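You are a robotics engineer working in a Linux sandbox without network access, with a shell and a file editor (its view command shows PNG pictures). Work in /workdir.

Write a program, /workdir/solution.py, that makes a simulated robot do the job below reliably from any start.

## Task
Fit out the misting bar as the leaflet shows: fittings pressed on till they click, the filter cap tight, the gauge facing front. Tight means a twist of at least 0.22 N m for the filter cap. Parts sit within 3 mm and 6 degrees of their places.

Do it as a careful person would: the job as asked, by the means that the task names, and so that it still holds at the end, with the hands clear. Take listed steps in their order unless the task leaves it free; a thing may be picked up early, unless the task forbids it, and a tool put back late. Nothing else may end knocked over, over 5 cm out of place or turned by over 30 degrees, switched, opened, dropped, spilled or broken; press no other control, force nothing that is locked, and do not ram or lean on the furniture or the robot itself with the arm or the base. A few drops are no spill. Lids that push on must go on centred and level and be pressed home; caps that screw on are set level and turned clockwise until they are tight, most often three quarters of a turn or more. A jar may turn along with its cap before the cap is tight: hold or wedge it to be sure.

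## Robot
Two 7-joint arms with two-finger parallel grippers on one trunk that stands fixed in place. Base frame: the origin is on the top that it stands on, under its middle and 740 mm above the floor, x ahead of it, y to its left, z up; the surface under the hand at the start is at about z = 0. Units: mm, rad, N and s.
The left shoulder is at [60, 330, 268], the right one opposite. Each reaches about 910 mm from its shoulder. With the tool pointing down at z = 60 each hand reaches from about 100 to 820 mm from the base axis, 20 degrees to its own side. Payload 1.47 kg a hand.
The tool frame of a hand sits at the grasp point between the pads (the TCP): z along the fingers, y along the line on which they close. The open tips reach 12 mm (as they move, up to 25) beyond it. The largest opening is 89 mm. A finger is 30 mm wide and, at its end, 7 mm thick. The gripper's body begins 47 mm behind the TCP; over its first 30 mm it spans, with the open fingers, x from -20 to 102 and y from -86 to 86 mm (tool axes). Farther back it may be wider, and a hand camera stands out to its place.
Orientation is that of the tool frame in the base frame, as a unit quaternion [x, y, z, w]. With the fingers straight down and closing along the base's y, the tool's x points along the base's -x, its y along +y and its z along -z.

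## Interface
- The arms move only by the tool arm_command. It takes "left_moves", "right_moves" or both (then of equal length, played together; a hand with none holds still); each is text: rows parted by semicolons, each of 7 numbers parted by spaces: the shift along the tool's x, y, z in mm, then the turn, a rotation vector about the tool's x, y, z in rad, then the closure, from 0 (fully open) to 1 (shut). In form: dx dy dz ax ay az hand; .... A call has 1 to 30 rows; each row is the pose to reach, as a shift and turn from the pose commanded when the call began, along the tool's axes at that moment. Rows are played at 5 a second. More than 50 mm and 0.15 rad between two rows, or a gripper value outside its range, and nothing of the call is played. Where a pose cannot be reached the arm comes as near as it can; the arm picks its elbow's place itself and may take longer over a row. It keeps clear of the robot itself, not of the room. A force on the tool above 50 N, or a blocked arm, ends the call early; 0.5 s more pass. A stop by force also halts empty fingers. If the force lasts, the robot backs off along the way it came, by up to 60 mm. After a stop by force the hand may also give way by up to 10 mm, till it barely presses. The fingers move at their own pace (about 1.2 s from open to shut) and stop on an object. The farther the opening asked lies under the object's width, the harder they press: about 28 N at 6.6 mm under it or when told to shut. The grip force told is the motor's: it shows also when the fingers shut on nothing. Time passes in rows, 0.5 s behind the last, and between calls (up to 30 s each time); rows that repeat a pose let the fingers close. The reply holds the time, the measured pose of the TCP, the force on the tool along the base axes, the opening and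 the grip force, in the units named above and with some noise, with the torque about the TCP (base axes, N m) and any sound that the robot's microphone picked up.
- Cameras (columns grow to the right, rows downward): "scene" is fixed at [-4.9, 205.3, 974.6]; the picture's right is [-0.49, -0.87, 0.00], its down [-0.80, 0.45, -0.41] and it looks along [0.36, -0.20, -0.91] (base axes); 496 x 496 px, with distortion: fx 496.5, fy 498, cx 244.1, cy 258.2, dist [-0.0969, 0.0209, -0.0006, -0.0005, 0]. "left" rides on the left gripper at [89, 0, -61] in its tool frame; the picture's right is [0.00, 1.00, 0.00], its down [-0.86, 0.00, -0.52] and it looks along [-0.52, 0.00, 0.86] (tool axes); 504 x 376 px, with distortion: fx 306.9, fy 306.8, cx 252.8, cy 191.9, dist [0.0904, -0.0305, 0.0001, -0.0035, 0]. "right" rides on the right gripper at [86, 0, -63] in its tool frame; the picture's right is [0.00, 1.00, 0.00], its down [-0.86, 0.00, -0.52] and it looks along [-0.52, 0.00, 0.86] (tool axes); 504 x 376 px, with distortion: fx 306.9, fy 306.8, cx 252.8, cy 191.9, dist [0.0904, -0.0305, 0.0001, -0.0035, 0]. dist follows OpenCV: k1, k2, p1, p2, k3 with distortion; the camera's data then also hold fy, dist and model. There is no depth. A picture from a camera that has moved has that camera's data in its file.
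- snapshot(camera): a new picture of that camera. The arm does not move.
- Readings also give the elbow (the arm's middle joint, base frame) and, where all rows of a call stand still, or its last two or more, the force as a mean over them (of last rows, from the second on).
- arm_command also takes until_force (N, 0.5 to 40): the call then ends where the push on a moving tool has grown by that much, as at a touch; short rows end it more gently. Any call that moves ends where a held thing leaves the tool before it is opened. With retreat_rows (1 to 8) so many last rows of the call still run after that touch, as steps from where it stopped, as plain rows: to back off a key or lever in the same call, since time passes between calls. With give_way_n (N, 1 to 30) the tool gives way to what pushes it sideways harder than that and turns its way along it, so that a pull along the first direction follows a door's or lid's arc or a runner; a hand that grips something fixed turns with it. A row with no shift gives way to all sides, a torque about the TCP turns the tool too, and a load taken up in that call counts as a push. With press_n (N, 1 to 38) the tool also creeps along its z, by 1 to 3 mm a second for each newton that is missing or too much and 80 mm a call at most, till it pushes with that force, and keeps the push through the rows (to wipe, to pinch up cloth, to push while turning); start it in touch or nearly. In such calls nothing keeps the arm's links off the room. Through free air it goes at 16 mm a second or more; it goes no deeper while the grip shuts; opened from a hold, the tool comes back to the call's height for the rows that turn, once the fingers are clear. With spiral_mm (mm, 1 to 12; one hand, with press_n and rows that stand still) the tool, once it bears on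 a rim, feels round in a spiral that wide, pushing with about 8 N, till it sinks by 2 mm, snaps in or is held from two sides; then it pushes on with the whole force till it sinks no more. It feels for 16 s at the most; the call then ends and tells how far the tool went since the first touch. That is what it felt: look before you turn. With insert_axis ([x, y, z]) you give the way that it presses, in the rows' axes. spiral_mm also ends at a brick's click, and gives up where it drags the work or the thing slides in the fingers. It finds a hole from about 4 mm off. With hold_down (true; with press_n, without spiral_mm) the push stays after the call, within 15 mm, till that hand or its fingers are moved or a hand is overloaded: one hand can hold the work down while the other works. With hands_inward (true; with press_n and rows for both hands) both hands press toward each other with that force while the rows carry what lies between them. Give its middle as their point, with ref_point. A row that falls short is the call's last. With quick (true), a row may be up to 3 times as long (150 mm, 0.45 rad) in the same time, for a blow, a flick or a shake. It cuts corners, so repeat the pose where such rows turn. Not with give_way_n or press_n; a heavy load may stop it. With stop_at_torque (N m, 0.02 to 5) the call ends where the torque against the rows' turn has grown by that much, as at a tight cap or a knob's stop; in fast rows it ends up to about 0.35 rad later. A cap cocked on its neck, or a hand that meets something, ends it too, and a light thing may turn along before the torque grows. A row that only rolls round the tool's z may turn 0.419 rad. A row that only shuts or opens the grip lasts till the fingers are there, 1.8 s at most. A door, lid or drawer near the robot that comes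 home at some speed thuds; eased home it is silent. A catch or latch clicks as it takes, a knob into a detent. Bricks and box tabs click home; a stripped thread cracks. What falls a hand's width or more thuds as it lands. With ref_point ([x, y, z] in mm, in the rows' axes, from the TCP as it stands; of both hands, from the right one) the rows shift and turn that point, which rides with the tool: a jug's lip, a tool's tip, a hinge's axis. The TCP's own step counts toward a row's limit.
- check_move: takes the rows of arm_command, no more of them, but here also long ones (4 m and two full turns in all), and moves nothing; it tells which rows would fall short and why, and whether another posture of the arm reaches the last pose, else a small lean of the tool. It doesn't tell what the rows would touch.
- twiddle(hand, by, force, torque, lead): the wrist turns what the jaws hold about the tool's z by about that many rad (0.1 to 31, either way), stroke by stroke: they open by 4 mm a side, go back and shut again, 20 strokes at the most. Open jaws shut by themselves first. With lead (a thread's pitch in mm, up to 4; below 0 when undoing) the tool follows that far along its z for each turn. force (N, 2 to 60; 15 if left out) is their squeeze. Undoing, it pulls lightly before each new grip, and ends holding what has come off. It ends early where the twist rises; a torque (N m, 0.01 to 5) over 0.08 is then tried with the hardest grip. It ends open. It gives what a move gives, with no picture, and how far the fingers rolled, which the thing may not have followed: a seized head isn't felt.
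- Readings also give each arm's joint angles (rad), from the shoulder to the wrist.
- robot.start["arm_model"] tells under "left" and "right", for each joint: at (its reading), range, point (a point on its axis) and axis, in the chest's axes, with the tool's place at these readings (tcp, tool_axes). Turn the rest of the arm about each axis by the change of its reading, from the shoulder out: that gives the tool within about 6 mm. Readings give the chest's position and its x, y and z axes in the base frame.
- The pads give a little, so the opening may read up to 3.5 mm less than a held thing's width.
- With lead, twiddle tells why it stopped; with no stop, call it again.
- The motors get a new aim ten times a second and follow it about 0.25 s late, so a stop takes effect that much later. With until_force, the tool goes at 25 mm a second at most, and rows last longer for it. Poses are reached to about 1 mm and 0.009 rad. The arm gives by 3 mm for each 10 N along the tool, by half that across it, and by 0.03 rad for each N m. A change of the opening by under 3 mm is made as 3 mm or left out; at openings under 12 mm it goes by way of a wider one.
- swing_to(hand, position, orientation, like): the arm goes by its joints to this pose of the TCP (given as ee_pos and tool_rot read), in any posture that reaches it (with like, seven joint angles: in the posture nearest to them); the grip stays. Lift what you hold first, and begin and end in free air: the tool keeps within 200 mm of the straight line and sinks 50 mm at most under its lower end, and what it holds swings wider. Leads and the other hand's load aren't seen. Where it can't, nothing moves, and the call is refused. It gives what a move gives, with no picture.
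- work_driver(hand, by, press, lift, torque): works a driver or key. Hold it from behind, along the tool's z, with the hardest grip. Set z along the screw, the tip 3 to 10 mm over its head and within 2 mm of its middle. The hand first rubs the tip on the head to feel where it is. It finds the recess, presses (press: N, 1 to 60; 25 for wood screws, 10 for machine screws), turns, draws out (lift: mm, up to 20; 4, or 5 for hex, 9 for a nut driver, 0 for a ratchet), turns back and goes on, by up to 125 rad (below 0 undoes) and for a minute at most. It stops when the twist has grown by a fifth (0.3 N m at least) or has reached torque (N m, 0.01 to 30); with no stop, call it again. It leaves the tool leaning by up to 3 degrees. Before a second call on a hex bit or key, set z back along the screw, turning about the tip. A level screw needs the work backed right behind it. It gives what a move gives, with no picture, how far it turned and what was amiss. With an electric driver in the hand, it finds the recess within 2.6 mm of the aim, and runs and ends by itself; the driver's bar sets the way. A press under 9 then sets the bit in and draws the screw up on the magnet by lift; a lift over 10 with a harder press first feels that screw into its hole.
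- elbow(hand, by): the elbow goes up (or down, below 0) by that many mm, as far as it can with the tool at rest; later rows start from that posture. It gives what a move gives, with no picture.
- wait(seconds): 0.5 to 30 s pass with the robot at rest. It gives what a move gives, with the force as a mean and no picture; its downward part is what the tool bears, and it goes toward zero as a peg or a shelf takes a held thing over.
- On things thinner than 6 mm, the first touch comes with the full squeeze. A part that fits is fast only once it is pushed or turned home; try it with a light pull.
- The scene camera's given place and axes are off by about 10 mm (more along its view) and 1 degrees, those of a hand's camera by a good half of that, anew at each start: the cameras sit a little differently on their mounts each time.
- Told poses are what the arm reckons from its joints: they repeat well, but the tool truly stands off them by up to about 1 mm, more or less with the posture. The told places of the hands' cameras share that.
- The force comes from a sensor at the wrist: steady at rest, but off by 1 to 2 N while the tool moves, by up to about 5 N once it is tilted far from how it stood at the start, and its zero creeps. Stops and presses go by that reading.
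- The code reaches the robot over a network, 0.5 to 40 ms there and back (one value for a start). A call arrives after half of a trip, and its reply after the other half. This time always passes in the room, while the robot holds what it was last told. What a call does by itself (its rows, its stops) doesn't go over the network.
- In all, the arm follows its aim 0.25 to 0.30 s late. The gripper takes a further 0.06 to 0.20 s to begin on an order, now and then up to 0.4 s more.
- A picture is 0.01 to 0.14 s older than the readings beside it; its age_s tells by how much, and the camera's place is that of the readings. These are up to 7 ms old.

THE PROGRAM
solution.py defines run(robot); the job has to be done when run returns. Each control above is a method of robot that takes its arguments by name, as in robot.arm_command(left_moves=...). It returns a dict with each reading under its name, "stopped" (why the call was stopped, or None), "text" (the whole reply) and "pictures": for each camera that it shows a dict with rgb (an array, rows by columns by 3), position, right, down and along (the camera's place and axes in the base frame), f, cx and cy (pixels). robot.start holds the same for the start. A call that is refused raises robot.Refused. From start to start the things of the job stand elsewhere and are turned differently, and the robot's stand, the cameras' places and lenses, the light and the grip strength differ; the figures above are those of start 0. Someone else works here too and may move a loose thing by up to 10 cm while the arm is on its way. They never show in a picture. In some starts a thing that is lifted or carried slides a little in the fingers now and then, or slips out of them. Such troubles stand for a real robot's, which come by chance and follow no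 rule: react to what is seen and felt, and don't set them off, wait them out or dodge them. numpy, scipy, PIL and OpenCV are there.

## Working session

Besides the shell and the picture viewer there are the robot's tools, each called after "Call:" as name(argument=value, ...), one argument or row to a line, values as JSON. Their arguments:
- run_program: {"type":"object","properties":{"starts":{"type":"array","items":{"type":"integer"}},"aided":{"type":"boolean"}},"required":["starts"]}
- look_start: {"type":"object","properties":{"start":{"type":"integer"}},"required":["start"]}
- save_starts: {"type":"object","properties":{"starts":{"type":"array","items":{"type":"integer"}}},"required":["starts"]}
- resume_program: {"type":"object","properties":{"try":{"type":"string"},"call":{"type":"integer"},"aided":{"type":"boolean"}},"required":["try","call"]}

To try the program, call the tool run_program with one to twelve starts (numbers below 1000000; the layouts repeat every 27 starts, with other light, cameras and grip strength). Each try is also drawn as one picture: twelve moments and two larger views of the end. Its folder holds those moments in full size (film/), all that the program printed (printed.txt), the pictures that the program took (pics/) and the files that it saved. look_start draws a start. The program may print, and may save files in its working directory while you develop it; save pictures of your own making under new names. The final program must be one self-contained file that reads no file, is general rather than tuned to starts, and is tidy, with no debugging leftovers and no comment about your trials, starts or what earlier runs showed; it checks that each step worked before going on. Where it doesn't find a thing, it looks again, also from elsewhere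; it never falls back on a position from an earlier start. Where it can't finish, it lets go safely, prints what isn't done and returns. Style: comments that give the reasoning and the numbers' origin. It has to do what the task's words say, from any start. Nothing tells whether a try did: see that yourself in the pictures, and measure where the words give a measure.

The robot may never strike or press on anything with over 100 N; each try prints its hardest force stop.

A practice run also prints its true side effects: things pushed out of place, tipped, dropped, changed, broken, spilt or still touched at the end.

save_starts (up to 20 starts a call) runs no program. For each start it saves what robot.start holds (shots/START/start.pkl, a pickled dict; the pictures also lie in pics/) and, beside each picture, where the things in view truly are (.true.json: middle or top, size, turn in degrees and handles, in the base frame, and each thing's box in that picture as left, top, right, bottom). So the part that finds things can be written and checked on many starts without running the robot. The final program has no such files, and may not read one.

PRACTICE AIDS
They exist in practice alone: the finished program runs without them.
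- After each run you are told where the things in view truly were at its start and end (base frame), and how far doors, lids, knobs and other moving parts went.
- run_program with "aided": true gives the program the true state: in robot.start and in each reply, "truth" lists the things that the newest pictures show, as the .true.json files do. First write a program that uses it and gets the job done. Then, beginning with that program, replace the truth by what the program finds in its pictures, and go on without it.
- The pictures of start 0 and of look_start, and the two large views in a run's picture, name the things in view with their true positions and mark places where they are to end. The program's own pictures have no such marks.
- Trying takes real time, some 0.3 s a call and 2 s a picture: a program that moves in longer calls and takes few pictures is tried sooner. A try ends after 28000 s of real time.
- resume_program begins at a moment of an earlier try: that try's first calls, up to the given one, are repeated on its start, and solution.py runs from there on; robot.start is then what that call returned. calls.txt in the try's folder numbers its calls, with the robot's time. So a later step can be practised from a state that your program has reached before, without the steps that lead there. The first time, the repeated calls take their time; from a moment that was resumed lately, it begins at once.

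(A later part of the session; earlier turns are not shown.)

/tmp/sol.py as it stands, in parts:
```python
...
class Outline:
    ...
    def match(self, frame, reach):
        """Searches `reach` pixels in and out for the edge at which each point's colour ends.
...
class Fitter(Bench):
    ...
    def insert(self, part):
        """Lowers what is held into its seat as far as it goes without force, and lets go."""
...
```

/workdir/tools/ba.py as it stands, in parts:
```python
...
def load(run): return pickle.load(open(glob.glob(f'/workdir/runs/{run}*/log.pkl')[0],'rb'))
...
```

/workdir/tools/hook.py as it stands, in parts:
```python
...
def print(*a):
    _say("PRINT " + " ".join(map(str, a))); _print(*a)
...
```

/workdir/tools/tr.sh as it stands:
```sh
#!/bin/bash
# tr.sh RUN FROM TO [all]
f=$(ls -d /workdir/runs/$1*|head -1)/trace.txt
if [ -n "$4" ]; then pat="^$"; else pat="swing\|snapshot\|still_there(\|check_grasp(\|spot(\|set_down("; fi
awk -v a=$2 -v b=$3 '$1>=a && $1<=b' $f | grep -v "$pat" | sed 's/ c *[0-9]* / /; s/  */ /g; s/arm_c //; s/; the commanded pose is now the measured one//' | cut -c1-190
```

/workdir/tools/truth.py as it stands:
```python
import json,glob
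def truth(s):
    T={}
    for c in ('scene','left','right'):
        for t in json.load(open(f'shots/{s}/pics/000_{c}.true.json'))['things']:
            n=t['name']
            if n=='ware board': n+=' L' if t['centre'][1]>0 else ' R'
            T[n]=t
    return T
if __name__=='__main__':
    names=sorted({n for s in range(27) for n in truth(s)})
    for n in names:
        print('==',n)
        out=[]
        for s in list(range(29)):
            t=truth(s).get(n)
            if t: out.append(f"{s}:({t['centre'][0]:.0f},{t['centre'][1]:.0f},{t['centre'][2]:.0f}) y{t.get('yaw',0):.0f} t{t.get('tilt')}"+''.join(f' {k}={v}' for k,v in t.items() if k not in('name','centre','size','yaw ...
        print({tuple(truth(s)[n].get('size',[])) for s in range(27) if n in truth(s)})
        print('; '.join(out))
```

```bash
cd /workdir && python3 tools/refusals.py 025_start3 025_start13 025_start0 2>&1 | sed "s/'it found no way there; no', //; s/25_start//" | awk 'NR>7' | python3 -c "
import sys,re
last=None
for l in sys.stdin:
    m=re.match(r\"\('([^']*)', (\d+)\",l)
    key=(m[1],int(m[2])) if m else None
    if key and last and key[0]==last[0] and key[1]-last[1]<12 and key[1]<1900 and not 1417<key[1]<1600: last=key; continue
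    last=key; print(l.rstrip()[:150])
" | head -60; python3 -c "
import pickle;s=pickle.load(open('shots/0/start.pkl','rb'));print(s['arm_model']['left']['range'])"
```

```text
('03', 412, 'l') [141. 200. 165. 165. 155. 200. 200.  32.] [ 2.4 -1.   0.2  1.8  0.2  1.7 -0.2]
('03', 559, 'l') [ 37.  37. 118. 118. -27. 184. 200. 184.] [ 0.3 -0.1  0.   2.3  0.6  1.6 -0.5]
('03', 603, 'l') [ 37.  37. 120. 120. -25. 189. 200. 185.] [ 0.3 -0.1  0.   2.3  0.6  1.6 -0.5]
('03', 647, 'l') [ 37.  37. 120. 120. -25. 188. 200. 185.] [ 0.3 -0.1  0.   2.3  0.6  1.6 -0.5]
('03', 691, 'l') [ 38.  38. 120. 120. -25. 190. 200. 185.] [ 0.3 -0.1  0.   2.3  0.6  1.6 -0.5]
('03', 799, 'l') [ 47. 200.  84. 229. 183. 200. 200. -41.] [ 2.  -0.5  0.   2.   0.   1.7 -0.4]
('03', 856, 'l') [ 42. 147.  81. 215. 179. 200. 200. -45.] [ 2.  -0.6  0.   2.2 -0.2  1.6 -0.6]
('03', 926, 'r') [ 37.  37.  20.  20.  -1. 200. 200.  80.] [ 0.4  0.5  1.   1.5 -0.2  1.8 -0.6]
('03', 1178, 'l') [125. 166.  75.  75. 449. 200. 200.  87.] [ 1.9  0.4 -0.5  1.8 -0.2  2.   2.7]
('03', 1234, 'r') [125. 125. 150. 189. -34. 200. 200. 200.] [ 0.7 -0.5  0.   2.   0.   1.7 -0.4]
('03', 1283, 'r') [125. 125. 151. 189. -34. 200. 200. 200.] [ 0.7 -0.5  0.   2.   0.   1.7 -0.4]
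('03', 1336, 'r') [125. 125. 149. 189. -35. 200. 200. 200.] [ 0.7 -0.5  0.   2.   0.   1.7 -0.4]
('03', 1421, 'l') [200. 200. 131. 135. -30. 200. 200. 171.] [-1.1  0.   0.2  1.8  0.1  1.9  0.3]
('03', 1422, 'l') [200. 200. 109. 109. -43. 200. 200. 171.] [-1.  -0.2  0.1  1.9  0.   1.8  0.3]
('03', 1423, 'l') [200. 200.  83.  97. -48. 200. 200. 171.] [-0.9 -0.5  0.   2.   0.   1.7  0.3]
('03', 1424, 'l') [200. 200.  61.  61.  18. 200. 200. 171.] [-2.7 -0.5  0.   2.   0.   1.7  0.3]
('03', 1425, 'l') [200. 200.  43.  43.  -8. 200. 200. 171.] [-2.4 -0.5 -0.2  2.2  0.   1.4  0.5]
('03', 1426, 'l') [200. 200. 131. 135. -30. 200. 200. 171.] [-1.1  0.   0.2  1.8  0.1  1.9  0.4]
('03', 1427, 'l') [200. 200. 109. 109. -43. 200. 200. 171.] [-1.  -0.2  0.1  1.9  0.   1.8  0.4]
('03', 1428, 'l') [200. 200.  83.  97. -48. 200. 200. 171.] [-0.9 -0.5  0.   2.   0.   1.7  0.4]
('03', 1429, 'l') [200. 200.  61.  61.  18. 200. 200. 171.] [-2.7 -0.5  0.   2.   0.   1.7  0.3]
('03', 1430, 'l') [200. 200. 108. 111. -44. 200. 200. 171.] [-0.9 -0.3 -0.   1.9 -0.   1.9  0.4]
('03', 1432, 'l') [200. 200.  63. 115. -40. 200. 200. 200.] [-1.  -0.2  0.2  1.6 -0.2  1.9 -0.1]
('03', 1433, 'l') [200. 200.  63.  77.   4. 200. 200. 200.] [-2.8 -0.5  0.6  2.2 -0.5  1.4  0.7]
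('03', 1434, 'l') [200. 200.  63.  81.  -2. 200. 200. 200.] [-2.1 -0.3  0.2  1.8  0.3  1.9  0. ]
('03', 1436, 'l') [200. 200.  59.  85. -53. 200. 200. 200.] [-1.  -0.7 -0.2  1.7 -0.1  1.6  0.1]
('03', 1438, 'l') [200. 200.  75.  98. -40. 165. 180. 102.] [-1.1 -0.2  0.5  2.1 -0.4  1.8 -0.3]
('03', 1439, 'l') [200. 200.  21.  21. -30. 165. 200. 102.] [-2.3 -0.6  0.2  2.3 -0.3  1.4  0.2]
('03', 1455, 'l') [200. 200. 131. 135. -31. 200. 200. 174.] [-1.1  0.   0.2  1.8  0.1  1.9  0.2]
('03', 1456, 'l') [200. 200. 109. 109. -43. 200. 200. 174.] [-1.  -0.2  0.1  1.9  0.   1.8  0.2]
('03', 1457, 'l') [200. 200.  83.  97. -48. 200. 200. 174.] [-0.9 -0.5  0.   2.   0.   1.7  0.2]
('03', 1458, 'l') [200. 200.  61.  61.  17. 200. 200. 174.] [-2.7 -0.5  0.   2.   0.   1.7  0.1]
('03', 1460, 'l') [200. 200. 115. 130. -41. 178. 200. 100.] [-1.  -0.2 -0.3  1.9 -0.1  1.8  0.3]
('03', 1462, 'l') [200. 200.  80.  88.  -3. 200. 200. 200.] [-2.  -0.3  0.2  2.  -0.1  1.3  0.2]
('03', 1464, 'l') [200. 200.  94. 101. -36.  94. 200.  73.] [-1.4 -0.3  0.1  1.8  0.2  1.8  0.3]
('03', 1465, 'l') [200. 200.  57.  57.   8.  94. 200.  73.] [-2.5 -0.5 -0.2  1.7  0.1  1.9  0.5]
('03', 1466, 'l') [200. 200.  94. 131. -32.  94. 173.  73.] [-1.2 -0.   0.2  2.   0.2  1.9  0.2]
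('03', 1467, 'l') [200. 200.  93. 104. -44.  94. 200.  73.] [-1.1 -0.3  0.1  2.   0.1  1.8  0.2]
('03', 1468, 'l') [200. 200.  68.  88. -49.  94. 200.  73.] [-1.  -0.5  0.   2.   0.   1.7  0.2]
('03', 1470, 'l') [200. 200.  66. 114. -34. 200. 200. 200.] [-1.3 -0.2  0.2  1.9  0.1  1.7  0.2]
('03', 1471, 'l') [200. 200.  44.  93. -50. 200. 200. 200.] [-1.  -0.5 -0.   1.9 -0.   1.7  0.3]
('03', 1472, 'l') [200. 200.  66. 115. -36. 200. 200. 200.] [-1.2 -0.2  0.2  1.9  0.1  1.7  0.6]
('03', 1473, 'l') [200. 200.  58.  96. -45. 200. 200. 200.] [-1.1 -0.3  0.1  1.9  0.   1.7  0.6]
('03', 1474, 'l') [200. 200.  43.  87. -50. 200. 200. 200.] [-1.  -0.5  0.   2.   0.   1.7  0.6]
('03', 1476, 'l') [200. 200.  65. 114. -34. 200. 200. 200.] [-1.3 -0.2  0.2  1.9  0.1  1.7  0.6]
('03', 1477, 'l') [200. 200.  42.  92. -50. 200. 200. 200.] [-1.  -0.5 -0.   2.  -0.   1.7  0.6]
('03', 1493, 'l') [200. 200. 132. 140. -32. 197. 200. 168.] [-1.1  0.1  0.   1.9  0.2  2.  -0.1]
('03', 1494, 'l') [200. 200. 112. 112. -44. 197. 200. 168.] [-1.1 -0.2  0.   1.9  0.1  1.8 -0.1]
('03', 1495, 'l') [200. 200.  76.  85. -50. 197. 200. 168.] [-1.1 -0.5  0.   2.   0.   1.7 -0.1]
('03', 1496, 'l') [200. 200.  61.  61.  17. 197. 200. 168.] [-2.7 -0.5  0.   2.   0.   1.7  0.7]
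('03', 1497, 'l') [200. 200. 102. 103. -46. 197. 200. 168.] [-1.1 -0.3  0.   1.9  0.   1.9 -0.1]
('03', 1498, 'l') [200. 200. 132. 134. -39. 197. 200. 168.] [-0.9  0.   0.   1.8  0.1  2.   0.4]
('03', 1499, 'l') [200. 200. 112. 113. -44. 197. 200. 168.] [-0.9 -0.2  0.   1.9  0.1  1.8  0.4]
('03', 1500, 'l') [200. 200.  81.  96. -49. 197. 200. 168.] [-0.9 -0.5  0.   2.   0.   1.7  0.4]
('03', 1501, 'l') [200. 200.  61.  61.  17. 197. 200. 168.] [-2.7 -0.5  0.   2.   0.   1.7  0.7]
('03', 1502, 'l') [200. 200. 104. 107. -45. 197. 200. 168.] [-0.9 -0.3  0.   1.9  0.   1.9  0.4]
('03', 1504, 'l') [200. 200.  62. 112. -39. 200. 200. 200.] [-1.2 -0.2  0.2  1.6  0.2  2.   0.4]
('03', 1506, 'l') [200. 200. 100. 115. -33. 200. 200. 200.] [-1.4 -0.2 -0.   1.5  0.2  1.8  0.3]
('03', 1507, 'l') [200. 200.  33.  33. -13.  66.  66.  68.] [-2.6 -0.7  0.4  2.3  0.1  1.9  0.1]
('03', 1509, 'l') [200. 200.  67. 107. -43. 152. 189. 114.] [-1.2 -0.2  0.   1.8  0.1  2.1  0.5]
[[-3.05433, 3.05433], [-2.02458, 2.05949], [-3.05433, 3.05433], [-0.05236, 3.15905], [-3.05433, 3.05433], [-1.65806, 3.10669], [-3.05433, 3.05433]]Exception ignored on flushing sys.stdout:
BrokenPipeError: [Errno 32] Broken pipe
```

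```bash
cd /workdir && tools/tr.sh 025_start0 768 815 | grep -v still_there | cut -c1-160; python3 - <<'E'
import pickle
for run,a,b in (('025_start0',760,815),('025_start3',2140,2259),('025_start13',1680,1758),('025_start12',2170,2210)):
    s,log=pickle.load(open(f'/workdir/runs/{run}/log.pkl','rb'))
    print(run)
    for i in range(a,min(b,len(log))):
        n,k,r=log[i]
        if n=='snapshot':
            T={t['name']:t for t in r.get('truth',[])}
            g=T.get('pressure gauge'); st=T.get('misting bar stand')
            if g and st: print('  ',i+1,g['centre'],'yaw rel',(g['yaw']-st['yaw']+180)%360-180,'tilt',g['tilt'], end=';')
    print()
E
grep "read_dial ->" runs/025_start*/trace.txt | cut -c1-100
```

```text
 771 t1421.5 read_dial -> 2.04
 771 t1421.5 grip_to_turn(gauge, ((@[0.0 0.0 82.1],20.00,32.00,32.00,0.00),(@[-10.6 0.0 80.2],20.00,32.00,32.00,0.00),(@[10.6 0.0 80.2],20.00,32.00,32.00,0.00),
 772 t1422.7 . r n1 p[157.4 12.8 203.6] f[-0.2 -0.8 -0.1] tz0.05 g32.8
 772 t1422.7 come_over(gauge, <r c0.0 phi0 lean0d w20 o32 h0.0 q[1.2 -0.3 0.0 2.5 -0.0 1.0 -0.8]>)
 774 t1424.9 come_over -> @[178.5 6.3 121.6]
 775 t1430.9 . r n6 {'until_force': 6.0} p[178.2 6.0 146.5] f[-0.2 0.1 0.2] tz0.02 g32.8
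 776 t1432.5 . r n2 {'until_force': 4} p[178.3 6.2 121.6] f[-0.2 0.0 0.3] tz0.02 g32.8
 777 t1433.9 . r n1 p[178.2 6.2 121.6] f[-0.2 0.1 0.3] tz0.02 g19.9
 777 t1433.9 grip_to_turn -> (<r c0.0 phi0 lean0d w20 o32 h0.0 q[1.2 -0.3 0.0 2.5 -0.0 1.0 -0.8]>,-2.04)
 778 t1437.9 . r n17 {'ref_point': [0.030671005139879526, 0.44126329338186565, 46.12384592697198], 'stop_at_torque': 0.2} p[178.6 6.5 121.6] f[-1.9 -1.9 1.0] tz
 778 t1437.9 let_go(.)
 779 t1439.1 . r n1 p[178.9 6.9 121.6] f[-0.3 0.1 0.2] tz0.02 g31.9
 780 t1440.3 . r n3 p[179.4 7.4 141.6] f[-0.3 0.0 0.2] tz0.02 g31.9
 781 t1441.3 . r n2 p[179.1 7.4 219.8] f[-0.1 -0.1 0.4] tz0.01 g31.9
 781 t1441.3 read_dial(gauge)
 785 t1445.2 read_dial -> 0.15
 785 t1445.2 grip_to_turn(gauge, ((@[0.0 0.0 82.1],20.00,32.00,32.00,0.00),(@[-10.6 0.0 80.2],20.00,32.00,32.00,0.00),(@[10.6 0.0 80.2],20.00,32.00,32.00,0.00),
 786 t1446.8 . r n1 p[196.2 -8.6 203.5] f[0.0 0.3 0.8] tz0.03 g54.0
 786 t1446.8 come_over(gauge, <r c0.0 phi0 lean0d w42 o54 h0.0 q[1.2 -0.3 0.0 2.5 -0.0 0.9 -0.5]>)
 788 t1450.8 come_over -> @[178.2 6.6 108.4]
 789 t1456.8 . r n6 {'until_force': 6.0} p[178.3 6.6 133.9] f[-0.2 0.3 0.5] tz0.02 g54.0
 790 t1458.4 . r n1 {'until_force': 4} p[178.1 6.5 108.5] f[-0.3 0.0 0.4] tz0.02 g54.0
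 791 t1460.4 . r n1 p[178.1 6.4 108.6] f[-0.3 0.0 0.7] tz0.02 g44.0
 791 t1460.4 grip_to_turn -> (<r c0.0 phi0 lean0d w42 o54 h0.0 q[1.2 -0.3 0.0 2.5 -0.0 0.9 -0.5]>,-0.15)
 792 t1461.3 . r n2 {'ref_point': [0.076216252488857, 0.15159303139773783, 33.12490972906389], 'stop_at_torque': 0.2} p[178.0 6.5 108.6] f[-0.4 0.2 0.6] tz0.02 
 792 t1461.3 let_go(.)
 793 t1462.3 . r n1 p[178.0 6.5 108.6] f[-0.3 0.0 0.5] tz0.02 g54.3
 794 t1463.5 . r n3 p[178.2 6.5 128.2] f[-0.4 0.0 0.3] tz0.02 g54.3
 795 t1464.7 . r n3 p[178.4 6.3 219.8] f[-0.4 0.1 0.4] tz0.01 g54.3
 795 t1464.7 read_dial(gauge)
 799 t1470.1 read_dial -> -0.02
 799 t1470.1 press(gauge)
 799 t1470.1 touch_top(gauge)
 800 t1473.7 . r n1 p[196.6 -8.1 203.2] f[0.0 0.5 0.8] tz0.03 g0.0
 800 t1473.7 come_over(gauge, <r c0.0 phi0 lean0u w0 o0 h0.0 q[1.2 -0.4 0.0 2.5 -0.0 1.0 1.3]>)
 802 t1475.8 come_over -> @[178.0 6.9 134.4]
 803 t1482.0 . r n6 {'until_force': 6.0} p[177.9 6.8 157.6] f[-0.3 0.4 0.4] tz0.02 g0.0
 804 t1485.4 . r n14 {'until_force': 3} p[178.1 6.9 134.6] f[-0.4 0.0 1.0] tz0.02 g0.0 STOP stopped in row 14 (right hand): the force on the tool changed by as 
 804 t1485.4 touch_top -> @[178.0 6.9 134.4]
 805 t1486.2 . r n1 p[178.3 7.4 134.5] f[-0.9 -1.8 6.8] tz0.02 g0.0
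 806 t1487.0 . r n1 p[178.2 7.9 134.4] f[-0.9 -2.9 14.0] tz0.02 g0.0
 807 t1487.8 . r n1 p[178.2 6.9 134.3] f[-1.6 -2.2 19.2] tz0.02 g0.0
 808 t1488.6 . r n1 p[178.7 7.7 133.9] f[-0.9 -2.5 25.3] tz0.01 g0.0
 809 t1489.4 . r n1 p[178.7 7.5 133.7] f[0.0 -1.4 30.2] tz0.02 g0.0
 810 t1490.2 . r n1 p[178.4 6.4 133.2] f[-1.5 -5.2 36.4] tz0.01 g0.0 HEARD snap
 811 t1491.8 . r n5 p[178.5 7.0 143.6] f[-0.3 0.2 0.3] tz0.02 g0.0
 812 t1492.8 . r n2 p[178.2 7.3 220.2] f[-0.4 0.2 0.4] tz0.01 g0.0
 812 t1492.8 fit_out -> True
 814 t1498.7 PRINT The misting bar is fitted out.
025_start0
   769 [178.0, 6.0, 74.0] yaw rel 119.0 tilt 0;   771 [178.0, 6.0, 74.0] yaw rel 119.0 tilt 0;   774 [178.0, 6.0, 74.0] yaw rel 119.0 tilt 0;   783 [178.0, 6.0, 74.0] yaw rel -1.0 tilt 0;   785 [178.0, 6.0, 74.0] yaw rel -1.0 tilt 0;   788 [178.0, 6.0, 74.0] yaw rel -1.0 tilt 0;   797 [178.0, 6.0, 74.0] yaw rel -9.0 tilt 0;   799 [178.0, 6.0, 74.0] yaw rel -9.0 tilt 0;   802 [178.0, 6.0, 74.0] yaw rel -9.0 tilt 0;
025_start3
   2142 [181.0, 118.0, 74.0] yaw rel 163.0 tilt 0;   2144 [181.0, 118.0, 74.0] yaw rel 163.0 tilt 0;   2147 [181.0, 118.0, 74.0] yaw rel 163.0 tilt 0;   2156 [181.0, 118.0, 74.0] yaw rel 0.0 tilt 0;   2158 [181.0, 118.0, 74.0] yaw rel 0.0 tilt 0;   2160 [181.0, 118.0, 74.0] yaw rel 0.0 tilt 0;   2169 [181.0, 118.0, 74.0] yaw rel 0.0 tilt 0;   2171 [181.0, 118.0, 74.0] yaw rel 0.0 tilt 0;   2173 [181.0, 118.0, 74.0] yaw rel 0.0 tilt 0;   2182 [181.0, 118.0, 74.0] yaw rel 0.0 tilt 0;   2184 [181.0, 118.0, 74.0] yaw rel 0.0 tilt 0;   2186 [181.0, 118.0, 74.0] yaw rel 0.0 tilt 0;   2195 [181.0, 118.0, 74.0] yaw rel 0.0 tilt 0;   2197 [181.0, 118.0, 74.0] yaw rel 0.0 tilt 0;   2199 [181.0, 118.0, 74.0] yaw rel 0.0 tilt 0;   2210 [181.0, 118.0, 74.0] yaw rel 0.0 tilt 0;   2215 [181.0, 118.0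, 74.0] yaw rel 0.0 tilt 0;   2217 [181.0, 118.0, 74.0] yaw rel 0.0 tilt 0;   2220 [181.0, 118.0, 74.0] yaw rel 0.0 tilt 0;   2229 [181.0, 118.0, 74.0] yaw rel 0.0 tilt 0;   2231 [181.0, 118.0, 74.0] yaw rel 0.0 tilt 0;   2233 [181.0, 118.0, 74.0] yaw rel 0.0 tilt 0;   2242 [181.0, 118.0, 74.0] yaw rel 0.0 tilt 0;   2244 [181.0, 118.0, 74.0] yaw rel 0.0 tilt 0;   2247 [181.0, 118.0, 74.0] yaw rel 0.0 tilt 0;
025_start13
   1688 [362.0, -100.0, 74.0] yaw rel -180.0 tilt 0;   1690 [362.0, -100.0, 74.0] yaw rel -180.0 tilt 0;   1693 [362.0, -100.0, 74.0] yaw rel -180.0 tilt 0;   1702 [362.0, -100.0, 74.0] yaw rel 0.0 tilt 0;   1704 [362.0, -100.0, 74.0] yaw rel 0.0 tilt 0;   1707 [362.0, -100.0, 74.0] yaw rel 0.0 tilt 0;   1716 [362.0, -100.0, 74.0] yaw rel 5.0 tilt 0;   1718 [362.0, -100.0, 74.0] yaw rel 5.0 tilt 0;   1720 [362.0, -100.0, 74.0] yaw rel 5.0 tilt 0;   1729 [362.0, -100.0, 74.0] yaw rel -6.0 tilt 0;   1731 [362.0, -100.0, 74.0] yaw rel -6.0 tilt 0;   1733 [362.0, -100.0, 74.0] yaw rel -6.0 tilt 0;   1742 [362.0, -100.0, 74.0] yaw rel 3.0 tilt 0;   1744 [362.0, -100.0, 74.0] yaw rel 3.0 tilt 0;   1747 [362.0, -100.0, 74.0] yaw rel 3.0 tilt 0;
025_start12
   2178 [241.0, -122.0, 74.0] yaw rel 177.0 tilt 0;   2180 [241.0, -122.0, 74.0] yaw rel 177.0 tilt 0;   2187 [241.0, -122.0, 74.0] yaw rel 177.0 tilt 0;   2196 [241.0, -121.0, 74.0] yaw rel 0.0 tilt 0;   2198 [241.0, -121.0, 74.0] yaw rel 0.0 tilt 0;   2201 [241.0, -121.0, 74.0] yaw rel 0.0 tilt 0;
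runs/025_start0/trace.txt: 771 t1421.5 c  142     read_dial -> 2.04
runs/025_start0/trace.txt: 785 t1445.2 c  143     read_dial -> 0.15
runs/025_start0/trace.txt: 799 t1470.1 c  143     read_dial -> -0.02
runs/025_start12/trace.txt:2180 t3606.9 c  570     read_dial -> 3.08
runs/025_start12/trace.txt:2198 t3649.3 c  571     read_dial -> 0.06
runs/025_start13/trace.txt:1690 t2730.4 c  280     read_dial -> -3.12
runs/025_start13/trace.txt:1704 t2759.1 c  281     read_dial -> -0.10
runs/025_start13/trace.txt:1718 t2780.4 c  282     read_dial -> 0.20
runs/025_start13/trace.txt:1731 t2801.0 c  283     read_dial -> -0.17
runs/025_start13/trace.txt:1744 t2821.5 c  284     read_dial -> -0.00
runs/025_start3/trace.txt:2144 t3193.2 c  324     read_dial -> 2.93
runs/025_start3/trace.txt:2158 t3220.7 c  325     read_dial -> -0.09
runs/025_start3/trace.txt:2171 t3241.3 c  326     read_dial -> -0.09
runs/025_start3/trace.txt:2184 t3261.9 c  327     read_dial -> -0.09
runs/025_start3/trace.txt:2197 t3282.6 c  327     read_dial -> -0.08
runs/025_start3/trace.txt:2217 t3320.4 c  330     read_dial -> 0.13
runs/025_start3/trace.txt:2231 t3342.8 c  331     read_dial -> 0.14
runs/025_start3/trace.txt:2244 t3364.0 c  332     read_dial -> -0.04
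```

```bash
cd /workdir && cat tools/plan4.py | head -70; python3 - <<'E'
import pickle,numpy as np
np.set_printoptions(precision=2,suppress=True)
S=pickle.load(open('/workdir/runs/025_start12/states.pkl','rb'))
s=S['green nozzle']
print(s['poses']['green nozzle']); print(s['boards']); print({k:(None if v is None else v[:3,3].round()) for k,v in s['poses'].items()})
E
grep "find ->" runs/025_start12/trace.txt | sed -n 1,14p | cut -c1-120; grep -i "green mist" -A3 shots/12/pics/000_left.true.json | head; python3 -c "
import sys; sys.path.insert(0,'tools')
from truth import truth
T=truth(12); print(T.get('green mist nozzle'), T.get('ware board L')); T=truth(20); print(T.get('green mist nozzle'), T.get('ware board L'))"
```

```text
exec(open('/workdir/tools/plan1.py').read().split("if __name__")[0])
def put(b,h,q,gap=None):
    t=h.chain.tool_at(q); r=b.link.reply=dict(b.link.reply)
    r[h.side+'_joint angles']=q; r[h.side+'_ee_pos']=t[:3,3]; r[h.side+'_tool_rot']=Rotation.from_matrix(t[:3,:3]).as_quat()
    if gap is not None: r[h.side+'_finger_gap']=gap
class V: pass
def fake_swing(b,h):
    def swing(q): h.n+=1; put(b,h,q)
    h.swing=swing; h.n=0
for run in runs()[int(sys.argv[1])::2]:
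    b=fake_bench(run); P={p.name:p for p in b.parts}; print(run[-8:],b.stand.pose[:2,3].round(),round(heading(b.stand.pose[:3,0])/DEG))
    for h in b.hands: fake_swing(b,h); put(b,h,h.rest_posture())
    def snap(h):
        v=V(); v.hand=h; v.eye=(h.pose@h.mount)[:3,3]; return v
    b.snap=snap; line=[]
    for n in SEATS:
        p=P[n]; t0=time.time(); w=best_move(b,p,p.pose,*b.seat_goals(p)); out=''
        if not w:
            try:
                m,w,f=b.rearrange(p); out=f'RELAY {m.name} c{w.cost:.0f} '; m.pose=f[0]; w=best_move(b,p,p.pose,*b.seat_goals(p))
            except Setback as e: out='FAIL '
        if w:
            h=b.hand=w.hand; h.part,h.hold,h.grasp=p,w.hold,inverse(w.hold.tool); p.pose=None
            way,=best_ways(h,b.space(h),[h.hold],*b.seat_goals(p),MARGIN-2.5); seat=SEATS[n]
            q=h.chain.solve(raised(way.frame@h.hold.tool,seat.foot[2]+seat.mouth+20-way.frame[2,3])[None],way.joints[None])[0][0]; put(b,h,q,w.hold.width)
            out+=f"{h.side[0]}{w.cost:.0f}"; taken=[snap(h)]; o=b.other(h); o.n=0; c=(h.pose@h.grasp)[:3,3]; t1=time.time(); S=[]
            for k in range(2):
                v=b.watch(taken)
                if v: taken.append(v); S.append(unit(c-v.eye))
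            out+=f" v{len(S)}"+(f" {angle(*S)/DEG:.0f}d" if len(S)==2 else '')+' e'+'/'.join(f"{np.arcsin(-s[2])/DEG:.0f}" for s in S)
            try: b.park(o)
            except Setback: out+=' NOPARK'
            out+=f" s{o.n}"; h.part=None; put(b,h,h.rest_posture(),88); put(b,o,o.rest_posture())
        b.stand.reshape(b.stand.shape.joined(p.shape,pose(SEATS[n].foot))); b.parts.remove(p)
        line.append(f"{n[0]+n.split()[1][0] if ' ' in n else n[:3]}:{out}")
    print('   ',' | '.join(line),flush=True)
[[  0.58  -0.03   0.82 428.3 ]
 [  0.63  -0.62  -0.47 320.26]
 [  0.52   0.79  -0.34  18.35]
 [  0.     0.     0.     1.  ]]
[(array([[  1.  ,  -0.  ,   0.  , 308.99],
       [  0.  ,   1.  ,  -0.  , 290.35],
       [ -0.  ,   0.  ,   1.  ,  -0.  ],
       [  0.  ,   0.  ,   0.  ,   1.  ]]), np.float64(160.0)), (array([[   1.  ,    0.01,    0.  ,  305.02],
       [  -0.01,    1.  ,    0.  , -295.17],
       [  -0.  ,   -0.  ,    1.  ,   -0.  ],
       [   0.  ,    0.  ,    0.  ,    1.  ]]), np.float64(130.0))]
{'stand': array([270., -19.,  -0.]), 'leaflet': array([461., 106.,   0.]), 'cap': array([ 305., -337.,    8.]), 'tap': array([199., 227.,   8.]), 'coupling': array([373., 149.,  12.]), 'gauge': array([ 406., -384.,   28.]), 'screen': array([ 226., -401.,   11.]), 'green nozzle': array([428., 320.,  18.]), 'yellow nozzle': array([181., 158.,   9.]), 'red nozzle': array([205., 280.,  25.]), 'stopper': array([ 221., -200.,   23.])}
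  66 t 128.0 c   38     find -> None err[-0.4 0.2 -0.3] tilt 76.8/77 at[382 184 19]
  75 t 142.3 c   39     find -> None err[-0.1 0.2 -3.6] tilt 108.2/103 at[424 -355 16]
  82 t 149.8 c   40     find -> None err[0.2 0.1 0.1] tilt 90.0/90 at[223 -426 11]
  92 t 164.4 c   40     find -> None err[-0.6 0.7 -0.0] tilt 109.6/110 at[441 313 13]
 100 t 175.0 c   41     find -> None err[-0.2 1.2 -0.2] tilt 126.9/128 at[193 278 16]
 160 t 283.7 c   59       find -> None err[-0.9 0.1 -1.4] tilt 87.1/88 at[361 173 14]
 166 t 290.8 c   59     find -> None err[-0.9 0.1 -0.2] tilt 0.0/0 at[389 290 61]
 259 t 506.0 c  104     find -> None err[-0.8 0.7 -0.4] tilt 111.6/110 at[441 313 13]
 267 t 543.2 c  134     find -> None err[-0.5 1.0 -0.4] tilt 109.9/110 at[441 313 13]
 275 t 579.9 c  163     find -> None err[-0.6 1.0 -0.2] tilt 110.3/110 at[441 313 13]
 283 t 617.0 c  193     find -> None err[-0.5 1.0 -0.3] tilt 110.5/110 at[442 313 13]
 291 t 654.1 c  223     find -> None err[-0.4 1.0 -0.3] tilt 109.9/110 at[442 313 13]
 299 t 691.2 c  252     find -> None err[-0.4 1.0 -0.0] tilt 110.5/110 at[442 313 13]
 307 t 728.5 c  282     find -> None err[-0.6 1.1 -0.1] tilt 110.1/110 at[441 313 13]
{"time_s": 0.0, "things": [{"name": "misting bar stand", "centre": [271.0, -19.0, 37.0], "size": [300.0, 130.0, 74.0], "yaw": -87.0, "tilt": 0, "foot_top_z": [0.0, 74.0], "box": [-15, -7, 24, 6]}, {"name": "filter screen", "centre": [223.0, -426.0, 11.0], "size": [24.0, 24.0, 50.0], "yaw": -5.0, "tilt": 90, "foot_top_z": [-5.0, 27.0]}, {"name": "red riser pipe", "centre": [263.0, 282.0, 19.0], "size": [21.0, 21.0, 76.0], "yaw": 52.0, "tilt": 92, "foot_top_z": [5.0, 33.0]}, {"name": "red mist nozzle", "centre": [193.0, 277.0, 16.0], "size": [19.0, 19.0, 32.0], "yaw": -173.0, "tilt": 128, "foot_top_z":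 [-1.0, 34.0]}, {"name": "yellow riser pipe", "centre": [390.0, 290.0, 61.0], "size": [21.0, 21.0, 101.0], "yaw": -90.0, "tilt": 0, "foot_top_z": [11.0, 112.0], "box": [170, 71, 206, 113]}, {"name": "yellow mist nozzle", "centre": [198.0, 158.0, 9.0], "size": [19.0, 19.0, 32.0], "yaw": -86.0, "tilt": 91, "foot_top_z": [-4.0, 22.0]}, {"name": "green riser pipe", "centre": [390.0, 350.0, 74.0], "size": [21.0, 21.0, 126.0], "yaw": -90.0, "tilt": 0, "foot_top_z": [11.0, 137.0], "box": [244, 73, 266, 123]}, {"name": "green mist nozzle", "centre": [442.0, 312.0, 13.0], "size": [19.0, 19.0, 32.0], "yaw": -59.0, "tilt": 110, "foot_top_z": [-3.0, 29.0], "box": [210, 112, 234, 143]}, {"name": "filter cap", "centre": [305.0, -338.0, 22.0], "size": [49.0, 49.0, 26.0], "yaw": -91.0, "tilt": 0, "foot_top_z": [9.0, 35.0]}, {"name": "pressure gauge", "centre": [424.0, -355.0, 20.0], "size": [42.0, 20.0, 72.0], "yaw": 143.0, "tilt": 103, "foot_top_z": [-4.0, 44.0]}, {"name": "end stopper", "centre": [203.0, -201.0, 20.0], "size": [21.0, 21.0, 37.0], "yaw": 130.0, "tilt": 99, "foot_top_z": [4.0, 35.0]}, {"name": "tap grip", "centre": [200.0, 227.0, 17.0], "size": [34.0, 34.0, 16.0], "yaw": -173.0, "tilt": 0, "foot_top_z": [9.0, 25.0]}, {"name": "hose coupling", "centre": [382.0, 184.0, 19.0], "size": [27.0, 27.0, 54.0], "yaw": -58.0, "tilt": 77, "foot_top_z": [0.0, 38.0], "box": [60, 48, 112, 98]}, {"name": "ware board", "centre": [310.0, 290.0, 13.0], "size": [200.0, 240.0, 26.0], "yaw": -90.0, "tilt": 0, "foot_top_z": [0.0, 27.0], "box": [81, -4, 296, 116]}, {"name": "leaflet", "centre": [564.0, 7.0, 133.0], "size": [420.0, 193.0, 265.0], "yaw": -85.0, "tilt": 0, "foot_top_z": [0.0, 265.0], "box": [-15, 130, 171, 386]}, {"name": "ware board", "centre": [305.0, -293.0, 13.0], "size": [200.0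, 240.0, 26.0], "yaw": -91.0, "tilt": 0, "foot_top_z": [0.0, 27.0]}]}
{'name': 'green mist nozzle', 'centre': [442.0, 312.0, 13.0], 'size': [19.0, 19.0, 32.0], 'yaw': -59.0, 'tilt': 110, 'foot_top_z': [-3.0, 29.0]} {'name': 'ware board', 'centre': [310.0, 290.0, 13.0], 'size': [200.0, 240.0, 26.0], 'yaw': -90.0, 'tilt': 0, 'foot_top_z': [0.0, 27.0], 'box': [487, 69, 514, 135]}
{'name': 'green mist nozzle', 'centre': [443.0, 305.0, 9.0], 'size': [19.0, 19.0, 32.0], 'yaw': 79.0, 'tilt': 91, 'foot_top_z': [-1.0, 19.0]} {'name': 'ware board', 'centre': [310.0, 290.0, 13.0], 'size': [200.0, 240.0, 26.0], 'yaw': -90.0, 'tilt': 0, 'foot_top_z': [0.0, 27.0], 'box': [424, -5, 515, 63]}
```

```bash
cd /workdir && tools/tr.sh 025_start13 1746 1758 | cut -c1-220; python3 - <<'E'
import pickle
s,log=pickle.load(open('/workdir/runs/025_start13/log.pkl','rb'))
print(log[1753][1]); print(log[1753][2]['text'][:100]); print({k:v for k,v in log[1753][2].items() if k not in('text','truth','pictures') and 'left' not in k})
E
cat tools/plan1.py | head -40; cat tools/ed.py; cat tools/par.sh
```

```text
1747 t2827.7 still_there -> True err[0.5 -0.0] yaw-0.5 at[260 -73 93]
1747 t2827.7 come_over -> @[362.0 -101.0 134.4]
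1748 t2833.8 . r n6 {'until_force': 6.0} p[362.0 -101.0 157.3] f[0.6 0.4 -0.8] tz0.00 g0.0
1749 t2837.2 . r n14 {'until_force': 3} p[362.1 -100.8 135.0] f[0.5 0.5 -0.5] tz-0.01 g0.0 STOP stopped in row 14 (right hand): the force on the tool changed by as much as was asked; the com
1749 t2837.2 touch_top -> @[362.0 -101.0 134.4]
1750 t2837.9 . r n1 p[362.7 -100.5 134.8] f[-0.8 -0.5 5.0] tz-0.01 g0.0
1751 t2838.7 . r n1 p[363.0 -100.4 134.6] f[-1.6 -1.3 11.5] tz-0.01 g0.0
1752 t2839.5 . r n1 p[362.6 -100.5 134.5] f[-1.3 -1.2 16.1] tz-0.01 g0.0
1753 t2840.2 . r n1 p[363.3 -100.1 134.2] f[-0.4 -0.6 21.5] tz0.01 g0.0
1754 t2841.3 . r n1 p[363.1 -100.4 133.8] f[0.1 -0.5 0.2] tz0.00 g0.0 STOP stopped in row 1 (right hand): the force on the tool passed its limit at 50 N (the readings are from after the stop
1755 t2842.8 . r n5 p[363.3 -100.3 143.6] f[0.5 0.5 -1.2] tz-0.01 g0.0
1756 t2843.8 . r n2 p[363.2 -100.9 219.8] f[0.4 0.5 -1.6] tz-0.01 g0.0
1756 t2843.8 fit_out -> True
1758 t2849.3 PRINT Not done: coupling
{'right_moves': '1.6882 -0.9589 3.4620 0.0000 0.0000 0.0000 1.0000'}
t: 2841.3
left_ee_pos: [-185.8, 444.8, 343.0]
left_tool_rot: [0.751, -0.562, 0.34, -0.074]
left_cont
{'stopped': 'stopped in row 1 (right hand): the force on the tool passed its limit at 50 N (the readings are from after the stop); the commanded pose is now the measured one', 't': 2841.3, 'right_ee_pos': [363.1, -100.4, 133.8], 'right_tool_rot': [-0.04, 0.999, 0.007, 0.01], 'right_contact_force': [0.1, -0.5, 0.2], 'right_wrist_torque': [-0.14, 0.08, 0.0], 'right_finger_gap': 0.0, 'right_gripper_force': 22.3, 'right_joint angles': [0.668, -0.175, -0.019, 2.529, -0.005, 0.763, -2.569], 'right_elbow': [60.9, -330.0, 566.1], "right joints allow a turn about the tool's z of": [5.76, -0.524], 'chest position':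 [-0.1, -0.1, 268.1], 'chest axes': [[1.0, 0.0, 0.0], [0.0, 1.0, 0.0], [0.0, 0.0, 1.0]], 'heard': 'snap', 'stops so far': '1, the hardest at 50 N', 'stopped in row 1 (right hand)': 'the force on the tool passed its limit at 50 N (the readings are from after the stop); the commanded pose is now the measured one'}
exec(open('/workdir/tools/dev.py').read())
class FakeRobot:
    Refused=Exception
    def __init__(s,n): s.start=pickle.load(open(f'/workdir/shots/{n}/start.pkl','rb'))
def fake_bench(run):
    n=int(run.split('start')[1]); b=Fitter(FakeRobot(n)); L,T=load(run); LAB=pickle.load(open(run+'/label.pkl','rb'))
    b.stand,b.boards,b.leaflet,_=furniture(T); b.floor=0
    for x,p in zip(b.boards,LAB['boards']): x.pose=p
    for p in b.parts:
        p.pose=LAB[p.name]
        p.holds = holds_on(p)
        if p.pose[2,2]<.9: p.pose=raised(p.pose,-hovering(p,p.pose,Space(b.things(p))))
    return b
def desc(w):
    t=w.frame@w.hold.tool
    return f"{w.hand.side[0]} c{w.cost:.1f} phi{angle(w.hold.tool[:3,2],-UP)/DEG:.0f} lean{angle(t[:3,2],-UP)/DEG:.0f}{'u' if t[2,0]>0 else 'd'} w{w.hold.width:.0f} o{w.opening:.0f} h{w.hold.cost:.1f}"
if __name__=='__main__':
  for run in runs()[int(sys.argv[1])::2]:
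    b=fake_bench(run); P={p.name:p for p in b.parts}; print(run[-8:],b.stand.pose[:2,3],round(heading(b.stand.pose[:3,0])/DEG))
    for n in SEATS:
        p=P[n]; t0=time.time(); w=best_move(b,p,p.pose,*b.seat_goals(p)); 
        if w: out=desc(w); b.hand=w.hand
        else:
            try: m,w,f=b.rearrange(p); out='RELAY '+m.name+' '+desc(w)+str(f[0,:3,3])
            except Setback as e: out='FAIL '+str(e)
        t1=time.time()
        p.mounted=pose(SEATS[n].foot); b.restack()
        try: pr=desc(b.best_way_on(p,pressing_holds(p.shape.corners[:,2].max()),b.home(p)@turn(UP,ANY_YAW)))[:17]
        except Setback as e: pr='FAIL press'
        print(f'   {n:14}{t1-t0:.1f}s',out,'| press',pr,flush=True)
def sub(p,*pairs):
    p='/workdir/src/'+p if '/' not in p else p
    s=open(p).read()
    for a,b in pairs:
        if isinstance(a,tuple):
            i=s.index(a[0]); j=s.index(a[1],i) if a[1] else len(s); s=s[:i]+b+s[j:]
        else:
            assert a in s,(p,a); s=s.replace(a,b)
    open(p,'w').write(s)
#!/bin/bash
export OMP_NUM_THREADS=1 OPENBLAS_NUM_THREADS=1
f=$1; shift
python3 $f 0 "$@" > /tmp/o0 2>&1 & python3 $f 1 "$@" > /tmp/o1 2>&1; wait; cat /tmp/o0 /tmp/o1
```

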